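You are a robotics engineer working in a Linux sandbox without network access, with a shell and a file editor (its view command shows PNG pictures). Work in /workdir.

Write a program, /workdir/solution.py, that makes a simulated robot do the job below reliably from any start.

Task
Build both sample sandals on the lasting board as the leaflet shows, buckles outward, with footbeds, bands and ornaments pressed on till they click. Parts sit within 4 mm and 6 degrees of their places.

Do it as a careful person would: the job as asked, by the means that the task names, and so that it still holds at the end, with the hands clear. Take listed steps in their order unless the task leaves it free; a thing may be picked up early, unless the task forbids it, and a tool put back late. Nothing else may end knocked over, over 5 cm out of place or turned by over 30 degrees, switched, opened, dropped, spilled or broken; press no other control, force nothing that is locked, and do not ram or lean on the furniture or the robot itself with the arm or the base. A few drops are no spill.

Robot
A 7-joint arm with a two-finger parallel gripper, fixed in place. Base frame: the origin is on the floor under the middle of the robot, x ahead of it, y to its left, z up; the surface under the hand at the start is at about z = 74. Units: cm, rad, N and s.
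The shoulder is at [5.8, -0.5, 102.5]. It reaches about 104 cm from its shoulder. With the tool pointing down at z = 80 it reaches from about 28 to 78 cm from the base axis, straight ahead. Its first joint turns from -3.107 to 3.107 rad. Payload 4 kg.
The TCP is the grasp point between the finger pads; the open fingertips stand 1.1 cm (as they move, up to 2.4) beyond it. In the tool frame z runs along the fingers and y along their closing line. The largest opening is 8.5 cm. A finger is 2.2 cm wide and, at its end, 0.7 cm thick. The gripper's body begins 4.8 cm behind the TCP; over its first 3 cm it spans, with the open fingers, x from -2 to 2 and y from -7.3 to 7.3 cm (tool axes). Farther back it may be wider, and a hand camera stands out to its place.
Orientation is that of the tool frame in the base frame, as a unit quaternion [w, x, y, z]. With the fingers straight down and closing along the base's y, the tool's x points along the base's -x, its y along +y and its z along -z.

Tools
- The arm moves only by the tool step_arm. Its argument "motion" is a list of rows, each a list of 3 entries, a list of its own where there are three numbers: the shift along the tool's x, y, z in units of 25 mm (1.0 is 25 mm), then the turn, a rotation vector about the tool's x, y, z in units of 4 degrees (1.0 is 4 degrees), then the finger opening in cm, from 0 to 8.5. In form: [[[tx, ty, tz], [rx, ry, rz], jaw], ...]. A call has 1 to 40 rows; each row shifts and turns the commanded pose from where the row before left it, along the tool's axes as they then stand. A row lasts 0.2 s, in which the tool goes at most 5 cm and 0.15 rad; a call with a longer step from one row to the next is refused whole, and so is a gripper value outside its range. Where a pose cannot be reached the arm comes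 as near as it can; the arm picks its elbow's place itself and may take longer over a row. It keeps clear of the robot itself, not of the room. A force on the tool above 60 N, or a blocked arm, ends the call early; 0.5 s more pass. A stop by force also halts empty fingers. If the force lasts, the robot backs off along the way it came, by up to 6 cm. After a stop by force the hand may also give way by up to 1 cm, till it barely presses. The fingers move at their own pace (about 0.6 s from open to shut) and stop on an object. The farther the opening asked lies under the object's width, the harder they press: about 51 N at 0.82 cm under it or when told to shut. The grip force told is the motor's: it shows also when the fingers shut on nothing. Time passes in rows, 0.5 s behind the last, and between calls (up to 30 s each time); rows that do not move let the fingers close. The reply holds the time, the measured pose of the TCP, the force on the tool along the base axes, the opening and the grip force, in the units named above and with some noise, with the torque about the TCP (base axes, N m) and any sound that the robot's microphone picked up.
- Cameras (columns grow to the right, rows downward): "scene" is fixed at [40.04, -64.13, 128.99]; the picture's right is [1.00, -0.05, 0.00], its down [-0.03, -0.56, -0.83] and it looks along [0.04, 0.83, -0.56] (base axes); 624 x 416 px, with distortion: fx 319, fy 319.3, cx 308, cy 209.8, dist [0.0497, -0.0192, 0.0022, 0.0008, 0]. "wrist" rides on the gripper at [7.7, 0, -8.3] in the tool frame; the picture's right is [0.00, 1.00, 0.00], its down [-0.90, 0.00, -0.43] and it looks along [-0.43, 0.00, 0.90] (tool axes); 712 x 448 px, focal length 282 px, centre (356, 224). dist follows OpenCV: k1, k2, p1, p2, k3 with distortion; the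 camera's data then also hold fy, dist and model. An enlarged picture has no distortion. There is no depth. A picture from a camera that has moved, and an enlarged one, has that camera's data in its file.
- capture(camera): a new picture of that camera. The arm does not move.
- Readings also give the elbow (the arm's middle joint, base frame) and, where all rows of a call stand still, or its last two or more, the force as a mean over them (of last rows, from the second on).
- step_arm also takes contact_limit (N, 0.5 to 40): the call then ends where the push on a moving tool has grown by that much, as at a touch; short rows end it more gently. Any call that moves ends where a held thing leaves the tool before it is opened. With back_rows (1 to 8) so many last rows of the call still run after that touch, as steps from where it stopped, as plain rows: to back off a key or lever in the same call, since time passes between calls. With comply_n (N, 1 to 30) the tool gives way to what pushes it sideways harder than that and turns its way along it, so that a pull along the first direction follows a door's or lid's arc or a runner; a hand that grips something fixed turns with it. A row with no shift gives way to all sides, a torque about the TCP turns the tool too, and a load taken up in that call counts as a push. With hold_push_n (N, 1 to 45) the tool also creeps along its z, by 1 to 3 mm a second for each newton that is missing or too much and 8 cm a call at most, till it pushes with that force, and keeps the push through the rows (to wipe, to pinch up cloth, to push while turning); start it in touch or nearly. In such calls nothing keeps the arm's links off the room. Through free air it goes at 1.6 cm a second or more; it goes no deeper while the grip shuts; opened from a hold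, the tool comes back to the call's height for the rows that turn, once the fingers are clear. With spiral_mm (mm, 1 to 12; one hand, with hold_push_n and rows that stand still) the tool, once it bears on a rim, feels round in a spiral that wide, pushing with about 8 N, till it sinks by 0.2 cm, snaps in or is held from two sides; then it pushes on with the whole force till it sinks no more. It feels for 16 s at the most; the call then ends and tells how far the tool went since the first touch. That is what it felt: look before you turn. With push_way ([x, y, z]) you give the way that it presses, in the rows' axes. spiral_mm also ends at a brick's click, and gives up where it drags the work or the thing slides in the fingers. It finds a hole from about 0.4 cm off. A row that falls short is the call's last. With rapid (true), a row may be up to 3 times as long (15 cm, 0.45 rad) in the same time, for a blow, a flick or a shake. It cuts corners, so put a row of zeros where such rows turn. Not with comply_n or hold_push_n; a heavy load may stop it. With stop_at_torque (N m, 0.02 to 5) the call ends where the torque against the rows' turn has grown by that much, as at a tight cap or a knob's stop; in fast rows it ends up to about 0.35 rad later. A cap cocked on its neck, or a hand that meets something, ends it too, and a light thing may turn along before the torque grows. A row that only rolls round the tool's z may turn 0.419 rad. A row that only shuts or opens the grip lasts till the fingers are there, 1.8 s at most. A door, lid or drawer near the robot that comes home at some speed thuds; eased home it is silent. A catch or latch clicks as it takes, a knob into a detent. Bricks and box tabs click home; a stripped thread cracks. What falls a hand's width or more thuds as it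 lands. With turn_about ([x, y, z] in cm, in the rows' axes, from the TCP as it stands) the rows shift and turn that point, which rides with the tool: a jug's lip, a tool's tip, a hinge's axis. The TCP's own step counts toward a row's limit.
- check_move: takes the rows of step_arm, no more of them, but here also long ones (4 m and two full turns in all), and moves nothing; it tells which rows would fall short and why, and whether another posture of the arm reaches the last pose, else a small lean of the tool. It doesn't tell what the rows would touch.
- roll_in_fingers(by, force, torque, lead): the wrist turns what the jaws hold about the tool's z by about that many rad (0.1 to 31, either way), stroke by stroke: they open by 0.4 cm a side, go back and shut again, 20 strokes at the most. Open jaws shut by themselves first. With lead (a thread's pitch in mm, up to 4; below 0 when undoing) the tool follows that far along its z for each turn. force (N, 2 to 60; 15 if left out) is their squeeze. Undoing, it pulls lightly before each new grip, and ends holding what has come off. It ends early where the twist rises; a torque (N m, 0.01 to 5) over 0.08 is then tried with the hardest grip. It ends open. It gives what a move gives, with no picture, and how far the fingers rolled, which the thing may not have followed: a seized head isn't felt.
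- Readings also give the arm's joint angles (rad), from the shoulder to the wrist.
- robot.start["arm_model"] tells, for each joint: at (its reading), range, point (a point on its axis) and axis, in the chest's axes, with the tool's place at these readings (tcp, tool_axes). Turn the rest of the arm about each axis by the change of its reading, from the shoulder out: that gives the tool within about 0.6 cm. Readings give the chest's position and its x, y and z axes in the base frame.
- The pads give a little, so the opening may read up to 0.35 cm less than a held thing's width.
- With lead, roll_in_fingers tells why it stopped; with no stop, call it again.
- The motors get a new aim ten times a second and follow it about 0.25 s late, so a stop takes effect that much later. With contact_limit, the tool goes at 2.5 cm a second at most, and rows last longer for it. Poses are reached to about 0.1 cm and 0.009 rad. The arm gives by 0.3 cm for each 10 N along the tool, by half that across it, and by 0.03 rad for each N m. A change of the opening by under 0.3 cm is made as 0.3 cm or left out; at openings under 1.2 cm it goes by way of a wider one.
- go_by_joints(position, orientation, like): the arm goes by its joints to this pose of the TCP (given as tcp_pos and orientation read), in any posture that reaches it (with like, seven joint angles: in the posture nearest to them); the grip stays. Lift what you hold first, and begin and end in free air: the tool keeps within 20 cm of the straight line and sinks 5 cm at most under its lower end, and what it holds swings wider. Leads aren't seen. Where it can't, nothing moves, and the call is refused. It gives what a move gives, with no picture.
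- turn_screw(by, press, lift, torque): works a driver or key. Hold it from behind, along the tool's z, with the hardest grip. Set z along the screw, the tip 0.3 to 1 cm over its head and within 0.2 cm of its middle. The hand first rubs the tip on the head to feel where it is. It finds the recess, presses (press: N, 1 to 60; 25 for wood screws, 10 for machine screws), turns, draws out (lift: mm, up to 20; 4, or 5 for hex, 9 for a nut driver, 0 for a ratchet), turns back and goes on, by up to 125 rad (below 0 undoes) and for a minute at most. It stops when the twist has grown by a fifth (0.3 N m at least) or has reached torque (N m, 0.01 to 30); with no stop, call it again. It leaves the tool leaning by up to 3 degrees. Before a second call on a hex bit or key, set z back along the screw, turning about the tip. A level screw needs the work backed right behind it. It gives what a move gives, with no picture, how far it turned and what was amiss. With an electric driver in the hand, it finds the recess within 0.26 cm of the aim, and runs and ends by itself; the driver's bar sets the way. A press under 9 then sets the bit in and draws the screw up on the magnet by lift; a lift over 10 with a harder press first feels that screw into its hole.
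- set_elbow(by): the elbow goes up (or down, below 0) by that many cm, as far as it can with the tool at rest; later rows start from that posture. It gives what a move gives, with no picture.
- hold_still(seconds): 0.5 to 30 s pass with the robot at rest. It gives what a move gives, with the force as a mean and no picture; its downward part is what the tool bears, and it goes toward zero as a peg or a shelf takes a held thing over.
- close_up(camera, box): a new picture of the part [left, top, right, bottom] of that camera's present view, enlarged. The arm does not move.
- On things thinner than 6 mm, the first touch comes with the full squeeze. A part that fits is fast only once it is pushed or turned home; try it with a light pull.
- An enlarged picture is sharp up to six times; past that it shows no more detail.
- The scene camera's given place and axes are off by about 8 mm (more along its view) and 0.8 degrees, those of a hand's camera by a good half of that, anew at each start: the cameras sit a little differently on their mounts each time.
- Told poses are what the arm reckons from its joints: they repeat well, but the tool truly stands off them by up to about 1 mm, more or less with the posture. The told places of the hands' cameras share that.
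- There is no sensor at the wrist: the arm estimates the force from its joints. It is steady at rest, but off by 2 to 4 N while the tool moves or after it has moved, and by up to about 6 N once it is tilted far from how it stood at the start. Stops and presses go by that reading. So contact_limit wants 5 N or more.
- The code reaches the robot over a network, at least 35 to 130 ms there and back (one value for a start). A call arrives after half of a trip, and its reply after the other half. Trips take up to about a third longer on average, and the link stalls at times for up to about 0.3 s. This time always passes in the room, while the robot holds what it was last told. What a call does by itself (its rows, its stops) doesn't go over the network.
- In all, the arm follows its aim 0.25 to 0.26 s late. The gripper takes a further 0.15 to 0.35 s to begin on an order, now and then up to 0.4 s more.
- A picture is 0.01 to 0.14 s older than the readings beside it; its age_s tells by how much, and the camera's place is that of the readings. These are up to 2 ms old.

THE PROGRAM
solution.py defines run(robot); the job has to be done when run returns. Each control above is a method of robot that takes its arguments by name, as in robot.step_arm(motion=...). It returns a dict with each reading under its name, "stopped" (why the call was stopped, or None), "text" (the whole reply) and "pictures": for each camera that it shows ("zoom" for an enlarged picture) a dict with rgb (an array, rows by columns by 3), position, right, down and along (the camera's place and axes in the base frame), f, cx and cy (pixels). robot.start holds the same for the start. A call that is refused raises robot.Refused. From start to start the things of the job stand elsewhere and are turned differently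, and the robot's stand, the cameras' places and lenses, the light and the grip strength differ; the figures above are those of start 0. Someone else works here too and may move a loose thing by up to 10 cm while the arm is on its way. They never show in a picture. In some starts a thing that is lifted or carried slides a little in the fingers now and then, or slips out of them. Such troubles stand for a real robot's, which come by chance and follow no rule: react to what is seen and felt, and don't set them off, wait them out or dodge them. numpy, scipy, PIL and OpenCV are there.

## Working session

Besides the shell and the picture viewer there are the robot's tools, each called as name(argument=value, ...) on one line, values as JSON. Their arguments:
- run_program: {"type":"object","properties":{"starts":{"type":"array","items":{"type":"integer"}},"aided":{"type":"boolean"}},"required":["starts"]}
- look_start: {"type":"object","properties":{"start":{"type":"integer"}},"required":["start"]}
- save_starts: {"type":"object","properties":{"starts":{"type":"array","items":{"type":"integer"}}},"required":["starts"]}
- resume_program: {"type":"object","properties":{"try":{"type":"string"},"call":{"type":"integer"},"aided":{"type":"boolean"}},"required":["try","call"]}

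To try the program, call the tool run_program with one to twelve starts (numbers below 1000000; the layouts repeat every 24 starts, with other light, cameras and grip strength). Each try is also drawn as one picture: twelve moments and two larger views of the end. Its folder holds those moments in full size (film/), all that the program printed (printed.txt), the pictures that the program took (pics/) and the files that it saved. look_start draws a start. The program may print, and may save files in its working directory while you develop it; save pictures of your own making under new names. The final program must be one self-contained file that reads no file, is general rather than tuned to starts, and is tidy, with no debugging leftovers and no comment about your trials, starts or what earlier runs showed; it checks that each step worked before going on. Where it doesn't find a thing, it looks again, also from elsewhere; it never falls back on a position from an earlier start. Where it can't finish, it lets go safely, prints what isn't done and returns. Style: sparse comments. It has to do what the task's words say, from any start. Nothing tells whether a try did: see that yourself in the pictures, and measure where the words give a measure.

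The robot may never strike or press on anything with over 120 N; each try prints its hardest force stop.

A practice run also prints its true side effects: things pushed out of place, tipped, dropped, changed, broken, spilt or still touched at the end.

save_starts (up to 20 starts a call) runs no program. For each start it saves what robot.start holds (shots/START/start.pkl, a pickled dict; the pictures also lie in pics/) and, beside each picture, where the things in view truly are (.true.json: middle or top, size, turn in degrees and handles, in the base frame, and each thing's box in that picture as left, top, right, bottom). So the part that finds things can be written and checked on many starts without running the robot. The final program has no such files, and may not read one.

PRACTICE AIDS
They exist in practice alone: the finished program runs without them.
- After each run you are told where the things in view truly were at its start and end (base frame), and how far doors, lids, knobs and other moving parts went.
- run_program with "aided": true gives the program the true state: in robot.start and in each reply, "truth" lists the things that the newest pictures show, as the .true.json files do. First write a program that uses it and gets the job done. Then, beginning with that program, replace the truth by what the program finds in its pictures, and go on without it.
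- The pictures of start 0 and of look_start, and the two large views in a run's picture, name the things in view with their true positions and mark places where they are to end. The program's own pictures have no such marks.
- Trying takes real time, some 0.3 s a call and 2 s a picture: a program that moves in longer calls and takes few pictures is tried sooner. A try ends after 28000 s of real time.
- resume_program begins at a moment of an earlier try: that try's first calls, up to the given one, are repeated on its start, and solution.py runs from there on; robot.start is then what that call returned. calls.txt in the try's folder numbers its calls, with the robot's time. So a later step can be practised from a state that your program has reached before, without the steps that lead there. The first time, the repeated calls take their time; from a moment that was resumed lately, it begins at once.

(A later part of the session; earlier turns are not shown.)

```bash
cd /workdir && cat src/a_head.py src/b_shapes.py src/c_view.py src/d_parts.py
```

```text
"""Builds the two sample sandals on the lasting board. Units: cm, rad, N."""
import contextlib
import copy
import functools
import itertools

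import cv2
import numpy as np
from scipy.optimize import least_squares
from scipy.sparse.csgraph import dijkstra
from scipy.spatial import KDTree
from scipy.spatial.transform import Rotation

X, Y, Z = np.eye(3)
TABLE = 74.0


def turn(axis, angle):
    vectors = np.multiply.outer(angle, axis)
    return Rotation.from_rotvec(vectors.reshape(-1, 3)).as_matrix().reshape(np.shape(angle) + (3, 3))


def pose(R=np.eye(3), p=(0, 0, 0)):
    T = np.zeros(np.broadcast_shapes(np.shape(R)[:-2], np.shape(p)[:-1]) + (4, 4))
    T[..., :3, :3], T[..., :3, 3], T[..., 3, 3] = R, p, 1
    return T


def shift(x=0.0, y=0.0, z=0.0):
    return pose(p=(x, y, z))


def planar(x, y, yaw, z=TABLE):
    return pose(turn(Z, yaw), (x, y, z))


def twist(v):
    return pose(Rotation.from_rotvec(v[3:]).as_matrix(), v[:3])


def untwist(T):
    return np.r_[T[:3, 3], Rotation.from_matrix(T[:3, :3]).as_rotvec()]


def inv(T):
    R = np.swapaxes(T[..., :3, :3], -1, -2)
    return pose(R, -(R @ T[..., :3, 3:])[..., 0])


def apply(T, points):
    return points @ T[:3, :3].T + T[:3, 3]


def unit(v):
    return v / (np.linalg.norm(v, axis=-1, keepdims=True) + 1e-12)


def heading(v):
    return np.arctan2(v[1], v[0])


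def apart(A, B):
    v = untwist(inv(A) @ B)
    return np.linalg.norm(v[:3]), np.linalg.norm(v[3:])


def grid(*axes):
    return np.stack(np.meshgrid(*axes, indexing='ij'), -1).reshape(-1, len(axes))


class Trouble(Exception):
    """A step did not work."""


# ---------------------------------------------------------------- shapes

class Shape:
    """Edge samples and solids of a thing, in its own frame."""

    def __init__(self):
        self.points = self.tangents = self.faces_a = self.faces_b = np.zeros((0, 3))
        self.smooth = np.zeros(0, bool)
        self.marks = np.zeros(0, bool)
        self.solids = []
        self.hulls = []

    def add_edges(self, points, tangents, face_a, face_b, smooth=False, mark=False):
        def more(old, new):
            return np.concatenate([old, np.broadcast_to(new, (len(points),) + old.shape[1:])])
        self.points, self.tangents = more(self.points, points), more(self.tangents, tangents)
        self.faces_a, self.faces_b = more(self.faces_a, face_a), more(self.faces_b, face_b)
        self.smooth, self.marks = more(self.smooth, smooth), more(self.marks, mark)

    def add_mark(self, outline, z, step, face=Z):
        """A drawn line, or the rim of a hole, on a level face."""
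        points, tangents = resample(outline, step)
        self.add_edges(points + z * Z, tangents, face, face, mark=True)

    def add_prism(self, outline, low, high, step, frame=np.eye(4), mark=False):
        R = frame[:3, :3]
        points, tangents = resample(outline, step)
        outward = np.cross(tangents, Z)
        for z, face in ((low, -Z), (high, Z)):
            self.add_edges(apply(frame, points + z * Z), tangents @ R.T, R @ face, outward @ R.T, mark=mark)
        corners = np.c_[outline, np.zeros(len(outline))]
        after = np.cross(unit(np.roll(corners, -1, 0) - corners), Z)
        before = np.roll(after, 1, 0)
        bend = np.cross(before, after)[:, 2]
        keep = bend > 1e-3
        count = int(np.ceil((high - low) / step))
        for z in low + (np.arange(count) + 0.5) * (high - low) / count:
            self.add_edges(apply(frame, corners[keep] + z * Z), R @ Z, before[keep] @ R.T, after[keep] @ R.T,
                           smooth=bend[keep] < 0.9, mark=mark)
        origin = outline.min(0) - 0.1
        raster = np.zeros(tuple(np.ceil((outline.max(0) + 0.1 - origin) * 50).astype(int)[::-1]), np.uint8)
        cv2.fillPoly(raster, [np.round((outline - origin) * 50 - 0.5).astype(np.int32)], 1)
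        self.solids.append((inv(frame), origin, cv2.erode(raster, np.ones((3, 3))), low, high))
        self.hulls.append([apply(frame, corners + z * Z) for z in (low, high)])

    def squeezed(self, held, share):
        """The shape as it looks when the fingers have squeezed it to a share of its width."""
        squeeze = inv(held) @ np.diag([1, share, 1, 1]) @ held
        shape = copy.copy(self)
        shape.points, shape.tangents = apply(squeeze, self.points), self.tangents @ squeeze[:3, :3].T
        shape.solids = [(frame @ np.linalg.inv(squeeze), *rest) for frame, *rest in self.solids]
        return shape

    def contains(self, points):
        inside = np.zeros(points.shape[:-1], bool)
        for frame, origin, raster, low, high in self.solids:
            q = apply(frame, points)
            cell = np.clip(((q[..., :2] - origin) * 50).astype(int), 0, np.array(raster.shape[::-1]) - 1)
            inside |= (raster[cell[..., 1], cell[..., 0]] > 0) & (q[..., 2] > low + 0.02) & (q[..., 2] < high - 0.02)
        return inside


def resample(outline, step):
    ring = np.c_[np.vstack([outline, outline[:1]]), np.zeros(len(outline) + 1)]
    run = np.r_[0, np.cumsum(np.linalg.norm(np.diff(ring, axis=0), axis=1))]
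    count = max(8, int(run[-1] / step))
    at = (np.arange(count) + 0.5) * run[-1] / count
    side = np.searchsorted(run, at) - 1
    tangents = unit(ring[side + 1] - ring[side])
    return ring[side] + tangents * (at - run[side])[:, None], tangents


def circle(radius, x=0.0, y=0.0, count=32):
    angle = np.arange(count) * 2 * np.pi / count
    return np.c_[x + radius * np.cos(angle), y + radius * np.sin(angle)]


def rectangle(length, width, x=0.0, y=0.0):
    return np.array([[-1, -1], [1, -1], [1, 1], [-1, 1]]) * [length / 2, width / 2] + [x, y]


def rounded(length, width, radius):
    angle = np.linspace(0, np.pi / 2, 6)
    middles = rectangle(length - 2 * radius, width - 2 * radius)
    return np.vstack([middle + radius * np.c_[np.cos(angle + start), np.sin(angle + start)]
                      for middle, start in zip(middles, np.pi / 2 * np.arange(2, 6))])


def grown(outline, by):
    along = unit(np.roll(outline, -1, 0) - np.roll(outline, 1, 0))
    return outline + by * np.c_[along[:, 1], -along[:, 0]]


def sided(outline, side):
    return outline if side > 0 else outline[::-1] * [1, -1]


def hull_of(points):
    return cv2.convexHull(points[:, :2].astype(np.float32))[:, 0].astype(float)


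def drawn(outlines, shape):
    image = np.zeros(shape, np.uint8)
    for outline in outlines:
        cv2.fillPoly(image, [(outline * 16 + 0.5).astype(np.int32)], 1, shift=4)
    return image


def swollen(mask, radius):
    size = 2 * int(round(radius)) + 1
    return cv2.dilate(mask.astype(np.uint8), cv2.getStructuringElement(cv2.MORPH_ELLIPSE, (size, size))) > 0


# ---------------------------------------------------------------- seeing

def fingertip(gap):
    """How far the fingertips stand beyond the TCP."""
    return np.sqrt(5.7 ** 2 - (gap / 2 - 0.54) ** 2) - 3.23


def hand_boxes(gap):
    """Middles and half sizes of fingers, links and palm, in the tool frame."""
    tip, boxes = fingertip(gap), [[0, 0, -8.7, 2.0, 3.8, 3.4], [0, 0, -8.3, 1.3, 5.9 + gap / 6, 2.7]]
    for side in (-1, 1):
        boxes += [[0, side * (gap / 2 + 0.37), tip - 0.7, 1.1, 0.37, 0.7],
                  [0, side * (gap / 2 + 0.67), tip - 2.7, 1.1, 0.67, 1.3],
                  [0, side * (gap / 2 + 1.5), tip - 5.6, 2.0, 1.6, 1.7]]
    return np.array(boxes)


def behind_hand(eye, points, gap):
    rays = points - eye + 1e-9
    hidden = np.zeros(points.shape[:-1], bool)
    for box in hand_boxes(gap):
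        a, b = ((box[:3] + s * (box[3:] + 0.15) - eye) / rays for s in (-1, 1))
        enter, leave = np.minimum(a, b).max(-1), np.maximum(a, b).min(-1)
        hidden |= (enter < leave) & (leave > 0) & (enter < 1)
    return hidden


def told_camera(picture):
    u, _, vt = np.linalg.svd(np.column_stack([picture['right'], picture['down'], picture['along']]))
    return pose(u @ vt, picture['position'])


class View:
    """A picture of the wrist camera."""

    def __init__(self, picture, tool, mount, correction, gap):
        self.told, self.tool, self.gap = tool @ mount, tool, gap
        self.camera = self.told @ correction
        self.f, self.centre = picture['f'], np.array([picture['cx'], picture['cy']], float)
        self.rgb = cv2.GaussianBlur(np.asarray(picture['rgb'], np.float32), (0, 0), 0.7)
        self.size = np.array(self.rgb.shape[1::-1])

    def project(self, points, camera=None):
        camera = self.camera if camera is None else camera
        q = (points - camera[:3, 3]) @ camera[:3, :3]
        return self.f * q[..., :2] / np.maximum(q[..., 2:], 0.1) + self.centre

    def sample(self, pixels, image=None):
        at = (pixels - 0.5).astype(np.float32)
        return cv2.remap(self.rgb if image is None else image, at[..., 0], at[..., 1], cv2.INTER_LINEAR,
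                         borderMode=cv2.BORDER_REPLICATE)

    def shows(self, points):
        """Which points are in the picture and not behind the hand."""
        pixels = self.project(points)
        to_tool = inv(self.tool)
        return (((pixels > 4) & (pixels < self.size - 4)).all(-1)
                & ~behind_hand(apply(to_tool, self.camera[:3, 3]), apply(to_tool, points), self.gap))

    def visible_edges(self, shape, T, others=()):
        eye = apply(inv(T), self.camera[:3, 3]) - shape.points
        front_a, front_b = (shape.faces_a * eye).sum(1) > 0, (shape.faces_b * eye).sum(1) > 0
        index = np.flatnonzero(np.where(shape.smooth, front_a != front_b, front_a | front_b))
        points = apply(T, shape.points[index])
        shown = self.shows(points)
        index, points = index[shown], points[shown]
        rays = points[:, None] + unit(self.camera[:3, 3] - points)[:, None] * np.r_[0.1:8:0.12, 8:14:0.2][:, None]
        hidden = np.zeros(len(index), bool)
        for solid, place in [(shape, T), *others]:
            hidden |= solid.contains(apply(inv(place), rays)).any(1)
        return index[~hidden]


class Edges:
    """What a view shows across each visible edge sample of a shape near the pose T."""

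    def __init__(self, view, shape, T, reach, others=()):
        self.view, self.index = view, view.visible_edges(shape, T, others)
        if len(self.index) < 12:
            raise Trouble('too little of the thing is in view')
        self.points, self.marks = shape.points[self.index], shape.marks[self.index]
        world = apply(T, self.points)
        self.pixels = view.project(world)
        along = unit(view.project(world + 0.01 * shape.tangents[self.index] @ T[:3, :3].T) - self.pixels)
        self.normals = np.c_[along[:, 1], -along[:, 0]]
        self.scale = view.f / np.linalg.norm(world.mean(0) - view.camera[:3, 3])
        half = int(np.ceil(reach * self.scale)) + 4
        self.offsets = np.arange(-half, half + 0.1, 0.5)
        line = self.pixels[:, None] + self.offsets[:, None] * self.normals[:, None]
        colour = sum(view.sample(line + s * along[:, None]) for s in (-1.5, 0, 1.5)) / 3
        self.slope = np.linalg.norm(np.gradient(colour, 0.5, axis=1), axis=2)
        light = cv2.blur(colour.mean(2), (9, 1)) + 30
        self.strength = self.slope / light
        s = self.strength
        self.peaks = np.zeros(s.shape, bool)
        self.peaks[:, 1:-1] = ((self.slope[:, 1:-1] >= self.slope[:, :-2]) & (self.slope[:, 1:-1] > self.slope[:, 2:])
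                               & (s[:, 1:-1] > 0.035) & (self.slope[:, 1:-1] > 2.5))

    def moved(self, T, camera=None):
        """How far each sample lies across its edge at another pose, in pixels."""
        return ((self.view.project(apply(T, self.points), camera) - self.pixels) * self.normals).sum(1)

    def scores(self, moves, blur):
        """Support by the picture for each row of moves."""
        ridge = np.where(self.peaks, self.strength / (self.strength + 0.06), 0).astype(np.float32)
        ridge = cv2.dilate(ridge, np.ones((1, 2 * int(blur * self.scale) + 1)))
        ridge = cv2.GaussianBlur(ridge, (0, 1), max(1.5, blur * self.scale), sigmaY=0.01)
        column = np.clip(np.round(2 * (moves - self.offsets[0])).astype(np.int32), 0, len(self.offsets) - 1)
        return ridge[np.arange(len(ridge)), column].sum(-1)

    def found(self, expected, spread):
        """The likeliest edge on each line, and its weight."""
        weight = self.strength / (self.strength + 0.15) * self.peaks
        weight = weight * np.exp(-0.5 * ((self.offsets - expected[:, None]) / spread) ** 2)
        row, j = np.arange(len(weight)), np.clip(weight.argmax(1), 1, len(self.offsets) - 2)
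        a, b, c = (self.slope[row, j + k] for k in (-1, 0, 1))
        fine = np.clip((a - c) / (2 * (a - 2 * b + c) - 1e-6), -1, 1)
        return self.offsets[j] + 0.5 * fine, weight[row, j]


def derivative(function, count):
    zero = function(np.zeros(count))
    return np.column_stack([(function(step) - zero) * 1e4 for step in np.eye(count) * 1e-4])


def fit(views, shape, guess, spread, frame=np.eye(4), others=(), search=True):
    """The pose that best matches the edges in the views, and the share of edges that were found.

    spread: how far the guess may be off along and about the axes of frame (given in the shape's axes).
    """
    spread, back = np.asarray(spread, float), inv(frame)
    lever = np.linalg.norm(apply(back, shape.points), axis=1).max()
    size = spread * [1, 1, 1, lever, lever, lever]
    free = np.argsort(-size)[:3]

    def at(v):
        return guess @ frame @ twist(v) @ back

    def slopes(edges, v):
        return derivative(lambda d: edges.moved(at(v + d)), 6)

    v = np.zeros(6)
    for share in (1.0, 0.25) if search else ():
        seen = [Edges(view, shape, at(v), share * size[free].sum(), others) for view in views]
        step = max(share * size.max() / 8, 0.03)
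        trials = np.zeros((1, 6)) + grid(*(np.linspace(-1, 1, 2 * int(np.ceil(share * size[k] / step)) + 1)
                                           * share * spread[k] for k in free)) @ np.eye(6)[free]
        score = sum(e.scores(trials.astype(np.float32) @ slopes(e, v).T.astype(np.float32), step) for e in seen)
        v = v + trials[np.argmax(score * (1 - 0.03 * (((v + trials) / spread) ** 2).sum(1)))]
    for reach in (0.12, 0.05):
        seen = [Edges(view, shape, at(v), 3 * reach, others) for view in views]
        for _ in range(5):
            H, g = np.diag(4 / spread ** 2), -4 * v / spread ** 2
            for e in seen:
                J, now = slopes(e, v), e.moved(at(v))
                target, weight = e.found(now, max(1.2, 0.6 * reach * e.scale))
                weight = weight / (1 + (target - now) ** 2) * 0.3
                H, g = H + J.T @ (J * weight[:, None]), g + J.T @ (weight * (target - now))
            v = v + np.linalg.solve(H, g)
    return at(v), support(views, shape, at(v), others)


def support(views, shape, T, others=(), marks=None):
    hits = []
    for view in views:
        e = Edges(view, shape, T, 0.1, others)
        target, weight = e.found(np.zeros(len(e.index)), 1.5)
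        hit = (np.abs(target) < max(1.2, 0.04 * e.scale)) & (weight > 0.03)
        hits.append(hit if marks is None else hit[e.marks == marks])
    hits = np.concatenate(hits)
    return hits.sum() / max(len(hits), 6)


# ---------------------------------------------------------------- the parts
# Board and soles: x towards the heel, y towards the right sandal. Bands: x along the sole, z from the feet up.

SOLE = np.array([
    (-10.99, -0.52), (-10.74, -1.41), (-10.49, -2), (-10.26, -2.36), (-9.98, -2.7), (-9.45, -3.1),
    (-8.51, -3.51), (-7.76, -3.69), (-4.51, -3.69), (-3.71, -3.6), (-1.95, -3.26), (-0.04, -2.76),
    (0.96, -2.61), (4.92, -2.62), (7.18, -2.8), (7.78, -2.79), (8.43, -2.69), (9.03, -2.54), (9.53, -2.37),
    (9.92, -2.14), (10.21, -1.89), (10.62, -1.36), (10.87, -0.72), (11, -0.18), (10.98, 0.22), (10.81, 0.86),
    (10.61, 1.37), (10.32, 1.76), (9.98, 2.07), (9.54, 2.34), (8.49, 2.68), (7.69, 2.81), (3.38, 2.92),
    (1.42, 3.05), (0.06, 3.21), (-0.98, 3.41), (-2.18, 3.58), (-3.94, 3.75), (-4.68, 3.78), (-5.62, 3.73),
    (-6.17, 3.65), (-7.67, 3.33), (-8.52, 3.01), (-9.51, 2.44), (-9.82, 2.22), (-10.2, 1.85), (-10.65, 1.21),
    (-10.97, 0.37)])
LEFT, RIGHT = -1, 1
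BOARD_TOP, RECESS, SANDAL_Y = 2.0, 0.3, 5.2
THICKNESS = {'outsole': 0.7, 'midsole': 1.0, 'footbed': 1.0}
PEGS, PEG_TOP = (-5.0, 7.8), 2.2
SLOT_DEPTH, WALL, STUD = 0.6, 0.3, 0.55
# Place on the right footbed (x, y), half width, height and breadth.
BANDS = {'toe band': (-6.62, -0.18, 2.89, 3.3, 2.0),
         'buckle band': (-2.78, 0.18, 2.735, 4.29, 2.0),
         'instep band': (1.2, 0.2, 2.2, 5.29, 2.2)}
ORNAMENTS = {'concho': 'instep band', 'flower': 'toe band'}
LEAFLET_WIDTH, LEAFLET_SIDE = 42.0, np.array([(0, 0), (-15.5, 26.5), (-16.5, 26.5), (-19.3, 0)])
OVERTURNED = pose(turn(X, np.pi), Z)
ARCH_AXES = pose(np.array([[0, 0, 1], [1, 0, 0], [0, 1, 0]]))


def leaflet_shape():
    shape = Shape()
    run, rise = LEAFLET_SIDE[1]
    length = np.hypot(run, rise)
    shape.add_prism(rectangle(length, LEAFLET_WIDTH, -length / 2), -0.3, 0, 0.7, pose(turn(Y, np.arctan2(rise, -run))))
    return shape


def last_shape():
    shape = Shape()
    for middle, scale, top in ((0, (0.98, 0.85), 1.2), (0.4, (0.92, 0.72), 2.6), (3.8, (0.61, 0.48), 4.3), (6.5, (0.35, 0.3), 6.6)):
        shape.add_prism(sided(SOLE[::2] * scale + [middle, 0], LEFT), 0, top, 2.0)
    return shape


def recesses():
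    return [sided(grown(SOLE, 0.17) + [0, SANDAL_Y], side) for side in (LEFT, RIGHT)]


def board_shape():
    shape = Shape()
    shape.add_prism(rounded(24.8, 20.84, 1.0), 0, BOARD_TOP, 0.5)
    for outline in recesses():
        shape.add_mark(outline, BOARD_TOP, 0.5)
    return shape


def sole_shape(kind, side):
    shape = Shape()
    shape.add_prism(sided(SOLE, side), 0, THICKNESS[kind] - 0.08, 0.35)
    if kind == 'outsole':
        for x in PEGS:
            shape.add_prism(circle(0.35, x, count=12), THICKNESS[kind], PEG_TOP, 0.25, mark=True)
    if kind == 'midsole':
        for x in PEGS:
            shape.add_mark(circle(0.455, x), THICKNESS[kind] - 0.12, 0.2)
    if kind == 'footbed':
        for x, y, half, _, breadth in BANDS.values():
            for leg in (-half, half):
                shape.add_mark(rectangle(breadth + 0.17, 0.47, x, side * y + leg), THICKNESS[kind] - 0.03, 0.2)
    return shape


def arch_of(kind):
    """Points (y, z) along the middle of a band's wall, and the way it runs at each."""
    _, _, half, height, _ = BANDS[kind]
    angle = np.linspace(0, np.pi, 41)
    radius = (np.abs(np.cos(angle)) ** 2.8 + np.sin(angle) ** 2.8) ** (-1 / 2.8)
    arch = np.c_[half * radius * np.cos(angle), SLOT_DEPTH + (height - SLOT_DEPTH) * radius * np.sin(angle)]
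    arch = np.vstack([(half, 0), arch, (-half, 0)])
    return arch, unit(np.gradient(arch, axis=0))


def band_shape(kind):
    _, _, _, height, breadth = BANDS[kind]
    arch, along = arch_of(kind)
    out = np.c_[along[:, 1], -along[:, 0]] * WALL / 2
    shape = Shape()
    shape.add_prism(np.vstack([arch + out, (arch - out)[::-1]]), -breadth / 2, breadth / 2, 0.2, ARCH_AXES)
    if kind == 'buckle band':
        frame = pose(turn(X, np.radians(-54)), (0, 2.355, 3.645))
        shape.add_prism(rounded(2.0, 2.0, 0.25), -0.13, 0.13, 0.2, frame, mark=True)
    else:
        shape.add_prism(circle(0.225, count=12), 0, STUD - 0.05, 0.15, shift(z=height + WALL / 2), mark=True)
    return shape


def ornament_shape(kind):
    shape = Shape()
    if kind == 'concho':
        shape.add_prism(circle(1.2), 0, 0.65, 0.12)
        shape.add_mark(circle(0.92), 0.7, 0.2)
    else:
        angle = np.arange(96) * 2 * np.pi / 96
        shape.add_prism(circle(1.0, count=96) * (1.058 + 0.294 * np.abs(np.cos(4 * angle)))[:, None], 0, 0.7, 0.12)
        shape.add_mark(circle(0.5), 0.82, 0.12)
    shape.add_mark(circle(0.29), 0, 0.1, -Z)
    return shape


def lying(kind, up):
    """A band on one of its rims, with its middle over the origin."""
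    _, _, _, height, breadth = BANDS[kind]
    return shift(z=breadth / 2) @ pose(turn(Y, -up * np.pi / 2)) @ shift(z=-height / 2)


def finger_grasps(x, z, lean, yaw, y, width):
    """Tool poses in a part's frame, with the camera on either side.

    The fingers close along y, their tips are centred on (x, z), and the hand leans from z towards x.
    """
    for flip in (0, np.pi):
        R = turn(Z, yaw) @ turn(Y, lean) @ pointing_down(flip)
        yield pose(R, np.array([x, y, z]) - fingertip(width - 0.2) * R[:, 2]), width


def pinch_point(lean):
    """Where the middle of the fingertips lies from their lowest corner, when that bears near a given spot."""
    return -np.clip(2 * lean, -0.7, 0.7) * np.cos(lean), 1.1 * abs(np.sin(lean))


def sole_grasps(kind, side):
    points = resample(sided(SOLE, side), 0.1)[0]
    for x, lean in itertools.product((2.6, 4.6, -5.4, 7.4), np.radians(range(-56, 57, 7))):
        near = points[np.abs(points[:, 0] - x) < 0.8]
        lines = [np.polyfit(near[near[:, 1] * s > 0, 0] - x, near[near[:, 1] * s > 0, 1], 1) for s in (-1, 1)]
        slope, y = np.mean(lines, 0)
        dx, dz = pinch_point(lean)
        for grasp, width in finger_grasps(x + dx, 0.14 + dz, lean, slope, y, lines[1][1] - lines[0][1]):
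            # The soft outsole droops and turns when it is held far from its middle.
            yield grasp, width, (0.3 if kind == 'outsole' else 0.08) * abs(x - 1) + lean ** 2


def band_grasps(kind):
    _, _, half, _, breadth = BANDS[kind]
    for lean in np.radians(range(-178, 179, 4)):
        if abs(lean) > 1.1 and round(np.degrees(lean)) % 12 not in (2, 10):
            continue
        dx, dz = pinch_point(lean)
        z = SLOT_DEPTH + 0.25 + dz if abs(lean) < 1.1 else 1.45
        spots = [dx] * int(abs(lean) < 0.9) + [np.sign(lean) * (0.16 - breadth / 2 + 1.1 * abs(np.cos(lean)))] * int(abs(lean) > 0.45)
        for x in spots:
            for grasp, width in finger_grasps(x, z, lean, 0, 0, 2 * half + WALL):
                yield grasp, width, 0.4 * abs(x - dx) * (abs(lean) < 1.1)


def wall_grasps(kind):
    """Pinches of the wall of a band that lies on its rim; they serve only to fetch it from an awkward place."""
    arch, along = arch_of(kind)
    spots = [np.argmax(along @ (np.cos(angle), np.sin(angle))) for angle in np.radians((93, 120, 150, 180, 210, 240, 267))]
    for k, up, lean in itertools.product(spots, (1, -1), np.radians((0, 36, -36, 45, -45, 54, -54))):
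        way, curved = np.r_[0, along[k]], k in spots[1:-1]
        rim = pose(np.column_stack([way, np.cross(up * X, way), up * X]), np.r_[up * BANDS[kind][4] / 2, arch[k]])
        for grasp, width in finger_grasps(-lean, pinch_point(lean)[1] - 1.0, lean, 0, 0.2 * up * curved, WALL + 0.6):
            yield rim @ grasp, width, 1.5 + 0.3 * curved


def ornament_grasps(kind):
    for yaw, lean in itertools.product(np.radians(range(0, 360, 45 if kind == 'flower' else 15)),
                                       np.radians(range(0, 57, 7))):
        dx, dz = pinch_point(lean)
        for grasp, width in finger_grasps(dx, 0.14 + dz, lean, 0, 0, 2.7 if kind == 'flower' else 2.4):
            yield pose(turn(Z, yaw)) @ grasp, width, lean ** 2
            if round(np.degrees(lean)) % 28 == 0:
                yield OVERTURNED @ pose(turn(Z, yaw)) @ grasp, width, lean ** 2


class Part:
    """A part of one sandal: its shape, how it rests and is held, where it is, and where it belongs on its base."""

    def __init__(self, kind, side, base):
        self.kind, self.side, self.base = kind, side, base
        self.name = f"{'left' if side == LEFT else 'right'} {kind}"
        self.pose, self.done, self.clicked, self.upset = None, False, False, False
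        self.picks = self.presses = self.shoves = 0
        self.clicks = kind not in ('outsole', 'midsole')
        self.rests, turns = [np.eye(4)], 1
        if kind in THICKNESS:
            self.shape, grasps = sole_shape(kind, side), sole_grasps(kind, side)
            self.seat = shift(z=THICKNESS[base.kind]) if base else shift(0, side * SANDAL_Y, BOARD_TOP - RECESS)
            self.depth = PEG_TOP - sum(THICKNESS[below.kind] for below in self.bases()) if base else RECESS
            self.top = np.array([1.4, 0, THICKNESS[kind]])
        elif kind in BANDS:
            self.shape, grasps = band_shape(kind), [*band_grasps(kind), *wall_grasps(kind)]
            x, y, _, height, _ = BANDS[kind]
            self.seat = planar(x, side * y, np.pi * (side == LEFT), THICKNESS['footbed'] - SLOT_DEPTH)
            self.depth, self.top = SLOT_DEPTH, (height + WALL / 2) * Z
            turns = 1 if kind == 'buckle band' else 2
            self.rests += [lying(kind, 1), lying(kind, -1)][:3 - turns]
        else:
            self.shape, grasps = ornament_shape(kind), ornament_grasps(kind)
            self.seat, self.depth, self.top = shift(*base.top), STUD, Z
            turns = 8 if kind == 'flower' else 24
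            self.rests += [pose(turn(Y, -np.pi / 2), (0.5, 0, self.shape.points[:, 0].max()))]
        self.symmetries = pose(turn(Z, np.arange(turns) * 2 * np.pi / turns))
        self.grasps, self.widths, self.costs = map(np.array, zip(*grasps))
        self.twins = KDTree(self.grasps.reshape(-1, 16)).query(
            (self.symmetries[:, None] @ self.grasps).reshape(turns, -1, 16))[1]
        self.points = np.vstack([self.top, *(ring for hull in self.shape.hulls for ring in hull)])
        self.size = np.ptp(self.points, axis=0).max()

    def bases(self):
        return [self.base, *self.base.bases()] if self.base else []


def make_parts():
    """All parts, in the order in which the leaflet puts them on."""
    parts = {}
    order = [('outsole', None), ('midsole', 'outsole'), ('footbed', 'midsole'), ('instep band', 'footbed'),
             ('buckle band', 'footbed'), ('toe band', 'footbed'), *ORNAMENTS.items()]
    for (kind, base), side in itertools.product(order, (LEFT, RIGHT)):
        parts[kind, side] = Part(kind, side, parts.get((base, side)))
    return list(parts.values())
```

```bash
cd /workdir && cat src/e_arm.py src/f_room.py src/g_eyes.py
```

```text
# ---------------------------------------------------------------- the arm

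SHOULDER = np.array([6.0, 0.0, 102.48])
UPPER, FORE, HAND = 42.08, 31.44, 30.95
HALF_TURN = np.diag([-1.0, -1.0, 1.0])
OPEN = 8.5
GIVE = np.array([0.02, 0.02, 0.06])  # cm for each N


def pointing_down(yaw, pitch=0.0):
    """Tool axes with the camera's side towards yaw and the fingers leaning that way by pitch."""
    return turn(Z, yaw) @ np.diag([1.0, -1.0, -1.0]) @ turn(Y, pitch)


def joints_for(T):
    """Joint angles with the elbow up, and how far they keep from their limits (below 0: out of reach)."""
    R = T[..., :3, :3]
    d = T[..., :3, 3] - HAND * R[..., 2] - SHOULDER
    q1 = np.arctan2(d[..., 1], d[..., 0])
    q4 = np.arccos(np.clip(((d ** 2).sum(-1) - UPPER ** 2 - FORE ** 2) / (2 * UPPER * FORE), -1, 1))
    q2 = (np.arctan2(np.hypot(d[..., 0], d[..., 1]), d[..., 2])
          - np.arctan2(FORE * np.sin(q4), UPPER + FORE * np.cos(q4)))
    M = np.swapaxes(turn(Z, q1) @ turn(Y, q2 + q4), -1, -2) @ R @ HALF_TURN
    sign = np.where(np.abs(np.arctan2(M[..., 1, 2], M[..., 0, 2])) < 2.3, 1, -1)
    q5 = -np.arctan2(sign * M[..., 1, 2], sign * M[..., 0, 2])
    q6 = sign * np.arccos(np.clip(M[..., 2, 2], -1, 1))
    q7 = -np.arctan2(sign * M[..., 2, 1], -sign * M[..., 2, 0])
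    slack = np.min([q4 - 0.3, 2.4 - q4, 1.95 - np.abs(q6), np.abs(q6) - 0.12, 2.85 - np.abs(q7), 2.8 - np.abs(q1)], 0)
    return np.stack([q1, q2, 0 * q1, q4, q5, q6, q7], -1), slack


def links(q):
    """Elbow, wrist and tool pose at the joint angles q."""
    R = turn(Z, q[..., 0]) @ turn(Y, q[..., 1])
    elbow = SHOULDER + UPPER * R[..., 2]
    R = R @ turn(Z, -q[..., 2]) @ turn(Y, q[..., 3])
    wrist = elbow + FORE * R[..., 2]
    R = R @ turn(Z, -q[..., 4]) @ turn(Y, q[..., 5]) @ turn(Z, -q[..., 6]) @ HALF_TURN
    return elbow, wrist, pose(R, wrist + HAND * R[..., 2])


def tool_pose(reply):
    return pose(Rotation.from_quat(np.roll(reply['orientation'], -1)).as_matrix(), reply['tcp_pos'])


class Arm:
    """The robot's controls, with the latest readings and the pose last asked for."""

    def __init__(self, robot):
        self.robot, self.jaw, self.clicks, self.unloaded = robot, OPEN, 0, np.zeros(3)
        self.note(robot.start, tool_pose(robot.start))

    def note(self, reply, aim):
        self.tool, self.joints = tool_pose(reply), np.array(reply['joint angles'])
        self.force, self.gap = np.array(reply['contact_force']), reply['finger_gap']
        self.stopped, self.squeezing = reply['stopped'], reply['finger_force'] > 5
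        self.aim = self.tool if self.stopped else aim
        self.clicks += reply['text'].partition('heard:')[2].count('snap')
        return self.stopped

    def glide(self, target=None, jaw=None, step=2.0, rest=0, **options):
        """Goes straight to target in rows of at most step; returns why it stopped early, if it did."""
        target = self.aim if target is None else target
        self.jaw = self.jaw if jaw is None else jaw
        whole = untwist(inv(self.aim) @ target)
        count = int(np.clip(np.ceil(max(np.linalg.norm(whole[:3]) / step, np.linalg.norm(whole[3:]) / 0.08)),
                            1, 40 - rest))
        poses = [twist(whole * k / count) for k in range(count + 1)]
        moves = [untwist(inv(a) @ b) for a, b in zip(poses, poses[1:])] + [np.zeros(6)] * rest
        rows = [[(v[:3] / 2.5).tolist(), (np.degrees(v[3:]) / 4).tolist(), float(self.jaw)] for v in moves]
        start = self.aim
        if self.note(self.robot.step_arm(motion=rows, **options), target) and 'as far along' in self.stopped:
            done = apply(inv(start), self.tool[:3, 3]) @ whole[:3] / (whole[:3] @ whole[:3] + 1e-6)
            self.aim = start @ twist(whole * np.clip(done, 0, 1))
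        return self.stopped

    def grip(self, jaw):
        return self.glide(jaw=float(np.clip(jaw, 0, OPEN)), rest=2)

    def move(self, target, **options):
        if self.glide(target, **options):
            raise Trouble(f'the arm {self.stopped}')

    def touch(self, target, step=0.15):
        """Goes slowly towards target until something is felt; the force is noisy, so a touch must repeat."""
        self.unloaded, last = self.force, None
        for _ in range(4):
            if self.glide(target, step=step, contact_limit=6) and 'as was asked' not in self.stopped:
                raise Trouble(f'the arm {self.stopped}')
            if not self.stopped or apart(self.tool, target)[0] < 0.45 or last is not None and apart(self.tool, last)[0] < 0.2:
                return
            last = self.tool

    def press(self, limit, floor):
        """Pushes straight down, harder while nothing gives, until it clicks, reaches floor or slides off.

        Then it eases off and returns the force that it came to.
        """
        clicks, level, first, force = self.clicks, self.aim[:3, :3], self.tool, min(12, limit)
        for _ in range(14):
            height, missing = self.tool[2, 3], force * Z - (self.force - self.unloaded)
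            if (height < floor or self.clicks > clicks or (force == limit and missing[2] < 2)
                    or np.linalg.norm((self.tool - first)[:2, 3]) > 0.35):
                break
            if self.glide(pose(first[:3, :3] @ self.tool[:3, :3].T @ self.aim[:3, :3],
                               self.aim[:3, 3] - np.clip(missing * GIVE, -0.7, 0.7)), step=0.25, rest=1):
                break
            if height - self.tool[2, 3] < 0.15:
                force = min(force + 7, limit)
        reached = (self.force - self.unloaded)[2]
        self.glide(pose(level, self.tool[:3, 3]), step=1.0)
        return reached

    def feel_round(self, force):
        """Feels round in a small spiral for the hole under the held part."""
        reply = self.robot.step_arm(motion=[[[0, 0, 0], [0, 0, 0], float(self.jaw)]] * 2, hold_push_n=force,
                                    spiral_mm=3, push_way=(-self.tool[2, :3]).tolist())
        self.note(reply, self.aim + pose(p=reply['tcp_pos']) - pose(p=self.tool[:3, 3]))

    def swing(self, joints, halvings=3):
        """Goes by the joints; a move that the robot refuses is made in shorter pieces."""
        target = links(joints)[2]
        orientation = np.roll(Rotation.from_matrix(target[:3, :3]).as_quat(), 1)
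        try:
            reply = self.robot.go_by_joints(position=target[:3, 3].tolist(), orientation=orientation.tolist(),
                                            like=joints.tolist())
        except self.robot.Refused:
            if not halvings:
                return self.glide(target)
            return self.swing((self.joints + joints) / 2, halvings - 1) or self.swing(joints, halvings - 1)
        return self.note(reply, target)


# ---------------------------------------------------------------- keeping clear

CELL, EXTENT = 0.2, 125.0
MAST = np.array([-5.0, 16.0])


def box_points(box, step):
    middle, half = box[:3], box[3:]
    points = grid(*(np.linspace(-1, 1, int(np.ceil(2 * h / step)) + 1) for h in half))
    return middle + points[(np.abs(points) == 1).sum(1) >= 2] * half


@functools.lru_cache(None)
def hand_points(gap):
    """Points over the hand in the tool frame, and how far each keeps above things."""
    boxes = hand_boxes(gap)
    fingers = np.vstack([box_points(box, 0.75) for box in boxes[[2, 3, 5, 6]]])
    housings = np.array([[8.3, 0, -9.7, 1.7, 1.3, 1.8], [-2.8, 0, -11, 2.8, 1.9, 2.5], [3.9, 0, -15.8, 3.9, 4.7, 1.8]])
    body = [box_points(box, 1.6) for box in [*boxes[[0, 1, 4, 7]], *housings]]
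    body = np.vstack(body + [np.c_[circle(4.0, count=12), np.full(12, z)] for z in (-10, -14, -18)])
    return np.vstack([fingers, body]), np.r_[np.full(len(fingers), 0.03), np.full(len(body), 0.5)]


def cells(points):
    return np.clip(((points[..., :2] + EXTENT) / CELL).astype(np.int32), 0, int(2 * EXTENT / CELL) - 1)


class Room:
    """What stands about: heights over the table, the leaflet, the scene camera and the robot's mast."""

    def __init__(self, camera, leaflet=None, level=TABLE):
        self.camera, self.leaflet = camera, leaflet
        self.heights = np.full((int(2 * EXTENT / CELL),) * 2, level, np.float32)

    def add(self, shape, T, margin=0.25):
        for low, high in shape.hulls:
            low, high = apply(T, low), apply(T, high)
            upright = abs(unit(high[0] - low[0])[2]) > 0.99
            self.fill(low[:, :2] if upright else hull_of(np.vstack([low, high])), max(*low[:, 2], *high[:, 2]), margin)

    def fill(self, outline, top, margin):
        corners = (outline + EXTENT) / CELL - 0.5
        low = np.maximum(corners.min(0) - margin / CELL - 1, 0).astype(int)
        high = (corners.max(0) + margin / CELL + 3).astype(int)
        patch = self.heights[low[1]:high[1], low[0]:high[0]]
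        patch[swollen(drawn([corners - low], patch.shape), margin / CELL) & (patch < top)] = top

    def height(self, points):
        at = cells(points)
        return self.heights[at[..., 1], at[..., 0]]

    def to_leaflet(self, points):
        """Distance from the leaflet, or a little less."""
        if self.leaflet is None:
            return np.full(points.shape[:-1], 99.0)
        q = apply(inv(self.leaflet), points)
        along = unit(np.diff(LEAFLET_SIDE, axis=0))
        out = np.c_[along[:, 1], -along[:, 0]]
        across = (q[..., ::2] @ out.T - (LEAFLET_SIDE[:-1] * out).sum(1)).max(-1)
        return np.hypot(np.maximum(across, 0), np.maximum(np.abs(q[..., 1]) - LEAFLET_WIDTH / 2, 0))

    def to_tall_things(self, points):
        return np.min([self.to_leaflet(points), np.linalg.norm(points - self.camera, axis=-1) - 4,
                       np.linalg.norm(points[..., :2] - MAST, axis=-1) - 4], 0)

    def arm_clearance(self, joints):
        elbow, wrist, tool = links(joints)
        palm = tool[..., :3, 3] - 12 * tool[..., :3, 2]
        clearance = np.inf
        for a, b, radius in ((SHOULDER + 0 * elbow, elbow, 4.7), (elbow, wrist, 4.6), (wrist, palm, 4.2)):
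            axis = a[..., None, :] + np.linspace(0, 1, 18)[:, None] * (b - a)[..., None, :]
            clearance = np.minimum(clearance, self.to_tall_things(axis).min(-1) - radius)
        return np.minimum(clearance, (axis[..., 2] - self.height(axis)).min(-1) - 8)

    def hand_clearance(self, tools, gap, load=None):
        """Height to spare over things, and distance from the leaflet and the camera."""
        points, keep = hand_points(round(gap, 1))
        if load is not None:
            points, keep = np.vstack([points, load]), np.r_[keep, np.zeros(len(load))]
        over, beside = np.zeros((2, len(tools)))
        for k in range(0, len(tools), 500):
            world = points @ np.swapaxes(tools[k:k + 500, :3, :3], 1, 2) + tools[k:k + 500, None, :3, 3]
            over[k:k + 500] = (world[..., 2] - self.height(world) - keep).min(1)
            beside[k:k + 500] = self.to_tall_things(world).min(1)
        return over, beside

    def allows(self, tools, gap, load=None, over=0.0):
        """Which of the tool poses the arm reaches without touching anything."""
        joints, slack = joints_for(tools)
        good = slack > 0
        if good.any():
            good[good] = self.arm_clearance(joints[good]) > 1.0
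        if good.any():
            above, beside = self.hand_clearance(tools[good], gap, load)
            good[good] = (above > over) & (beside > 1.0)
        return good

    def passable(self, start, goal, gap, load):
        """Whether the joints can go evenly from start to goal with room to spare."""
        count = int(np.abs(goal - start).max() / 0.04 + np.abs(goal - start)[:4].max() / 0.015) + 3
        joints = np.linspace(start, goal, count)
        tools = links(joints)[2]
        moved = np.abs(joints - start).max(1), np.abs(joints - goal).max(1)
        ease = np.clip(np.minimum(*moved) / 0.15, 0, 1)
        for free, wanted in zip((self.arm_clearance(joints), *self.hand_clearance(tools, gap, load)), (1.8, 1.5, 1.8)):
            ends = np.where(moved[0] < moved[1], free[0], free[-1]) - 0.15
            if (free < np.minimum(ends, wanted) * (1 - ease) + wanted * ease).any():
                return False
        return True

    def route(self, start, goal, gap, load=None):
        """Postures to pass through on the way to goal."""
        def above(joints):
            tool = links(joints)[2]
            inward = unit((SHOULDER - tool[:3, 3]) * [1, 1, 0])
            for up, back in [(5, 0), (5, 4), (11, 0), (11, 8), (20, 0), (20, 12), (34, 5), (34, 18)]:
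                raised, slack = joints_for(shift(*(up * Z + back * inward)) @ tool)
                if slack > -0.1:
                    yield raised
            for lift in (0.12, 0.3, 0.55):
                yield joints - lift * np.eye(7)[1]

        stops = [start, goal, *above(start), *above(goal)]
        for stop in stops[2:]:
            stops += [np.r_[stop[:6], end[6]] for end in (start, goal) if abs(end[6] - stop[6]) > 0.5]
        places = links(np.array(stops))[2][:, :3, 3]
        costs = (12 + np.linalg.norm(places[:, None] - places, axis=2)
                 + 4 * np.abs(np.array(stops)[:, None] - stops).max(2))
        checked = set()
        while True:
            before = dijkstra(costs, indices=0, return_predecessors=True)[1]
            if before[1] < 0:
                raise Trouble('there is no free way for the arm')
            path = [1]
            while path[0] != 0:
                path.insert(0, before[path[0]])
            for leg in zip(path, path[1:]):
                if leg not in checked and not self.passable(stops[leg[0]], stops[leg[1]], gap, load):
                    costs[leg] = np.inf
                    break
                checked.add(leg)
            else:
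                return [hop for a, b in zip(path, path[1:]) for hop in hops(stops[a], stops[b])]


def hops(start, goal):
    """Splits a move of the joints into pieces in which the tool keeps near a straight line."""
    places = links(np.linspace(start, goal, 11))[2][:, :3, 3]
    bulge = np.linalg.norm(places - np.linspace(places[0], places[-1], 11), axis=1).max()
    if bulge < 9 and places[:, 2].min() > places[[0, -1], 2].min() - 2.5:
        return [goal]
    middle = (start + goal) / 2
    return hops(start, middle) + hops(middle, goal)


# ---------------------------------------------------------------- taking pictures

class Eyes:
    """The wrist camera: where to look from, and how it really sits on the hand."""

    def __init__(self, arm):
        self.arm, self.correction = arm, np.eye(4)
        self.lens = arm.robot.start['pictures']['wrist']
        self.size = np.array(self.lens['rgb'].shape[1::-1])
        self.mount = inv(arm.tool) @ told_camera(self.lens)

    def pixels(self, points):
        """Where points, given in the tool frame, appear in the whole picture."""
        q = apply(inv(self.mount @ self.correction), points)
        return self.lens['f'] * q[..., :2] / np.maximum(q[..., 2:], 0.1) + [self.lens['cx'], self.lens['cy']]

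    def misses(self, points):
        """Which points, given in the tool frame, are out of the picture or behind the hand."""
        pixels = self.pixels(points)
        return behind_hand(self.mount[:3, 3], points, self.arm.gap) | ((pixels < 10) | (pixels > self.size - 10)).any(-1)

    def look(self, points=None):
        """A picture from here, enlarged on the points if there are any."""
        robot, zoom = self.arm.robot, 1
        if points is not None:
            pixels = np.clip(self.pixels(apply(inv(self.arm.tool), points)), 0, self.size)
            low, high = pixels.min(0), pixels.max(0)
            zoom = min(5, *(self.size / (high - low + 1)))
        if zoom < 1.1:
            reply = robot.capture(camera='wrist')
        else:
            half = self.size / zoom / 2
            middle = np.clip((low + high) / 2, half, self.size - half)
            box = np.round(np.r_[middle - half, middle + half]).astype(int)
            reply = robot.close_up(camera='wrist', box=box.tolist())
        picture = reply['pictures']['wrist' if zoom < 1.1 else 'zoom']
        # The arm steers by its own reading of the TCP, but the picture tells its axes more finely.
        tool = pose((told_camera(picture) @ inv(self.mount))[:3, :3], self.arm.tool[:3, 3])
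        return View(picture, tool, self.mount, self.correction, self.arm.gap)

    def viewpoint(self, room, points, distance, yaw=None, avoid=()):
        """A tool pose that shows the points from about that distance and, as far as may be, from above."""
        middle, mount = (points.min(0) + points.max(0)) / 2, self.mount
        yaws, pitch, row, far = grid(np.radians(range(0, 360, 15)), np.radians(range(-30, 51, 10)),
                                     (-0.45, -0.25, 0.0), (1, 1.25, 1.6)).T
        R = pointing_down(yaws, pitch)
        rays = (R @ mount[:3, :3] @ unit(np.c_[0 * row, row, 1 + 0 * row])[..., None])[..., 0]
        eyes = middle - distance * far[:, None] * rays
        tools = pose(R, eyes - R @ mount[:3, 3])
        joints, slack = joints_for(tools)
        keep = (slack > 0) & (rays[:, 2] < -0.6)
        tools, joints, rays, eyes, yaws, far = (a[keep] for a in (tools, joints, rays, eyes, yaws, far))
        hidden = self.misses((points - tools[:, None, :3, 3]) @ tools[:, :3, :3])
        for share in (0.1, 0.2, 0.35, 0.5, 0.7):
            hidden |= room.to_leaflet(points + share * (eyes[:, None] - points)) <= 0
        cost = (10 * hidden.mean(1) + 4 * (1 + rays[:, 2]) + 1.5 * (far - 1)
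                + 0.15 * np.abs(joints - self.arm.joints).max(1))
        if yaw is not None:
            cost += 1 - np.cos(yaws - yaw)
        for view in avoid:
            cost += 3 * np.exp(-np.linalg.norm(eyes - view.camera[:3, 3], axis=1) / 6)
        for some in np.array_split(np.argsort(cost), len(cost) // 100 + 1):
            good = some[room.allows(tools[some], self.arm.gap, over=2.0)]
            if len(good):
                return tools[good[0]]
        raise Trouble('there is no place to look from')

    def calibrate(self, views, shape, places):
        """Finds the camera's correction from views of one thing on the table; returns that thing's pose."""
        seen = [Edges(view, shape, place, 0.15) for view, place in zip(views, places)]
        found = [e.found(np.zeros(len(e.index)), 1.5) for e in seen]

        def misses(v):
            parts = [(e.moved(planar(*v[6:]), e.view.told @ twist(v[:6])) - target) * np.sqrt(weight) / e.scale
                     for e, (target, weight) in zip(seen, found)]
            return np.concatenate(parts + [0.1 * v[:3], 5 * v[3:6]])

        guess = np.r_[np.zeros(6), places[0][:2, 3], heading(places[0][:, 0])]
        v = least_squares(misses, guess, loss='soft_l1', f_scale=0.05).x
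        self.correction = twist(v[:6])
        for view in views:
            view.camera = view.told @ self.correction
        return planar(*v[6:])
```

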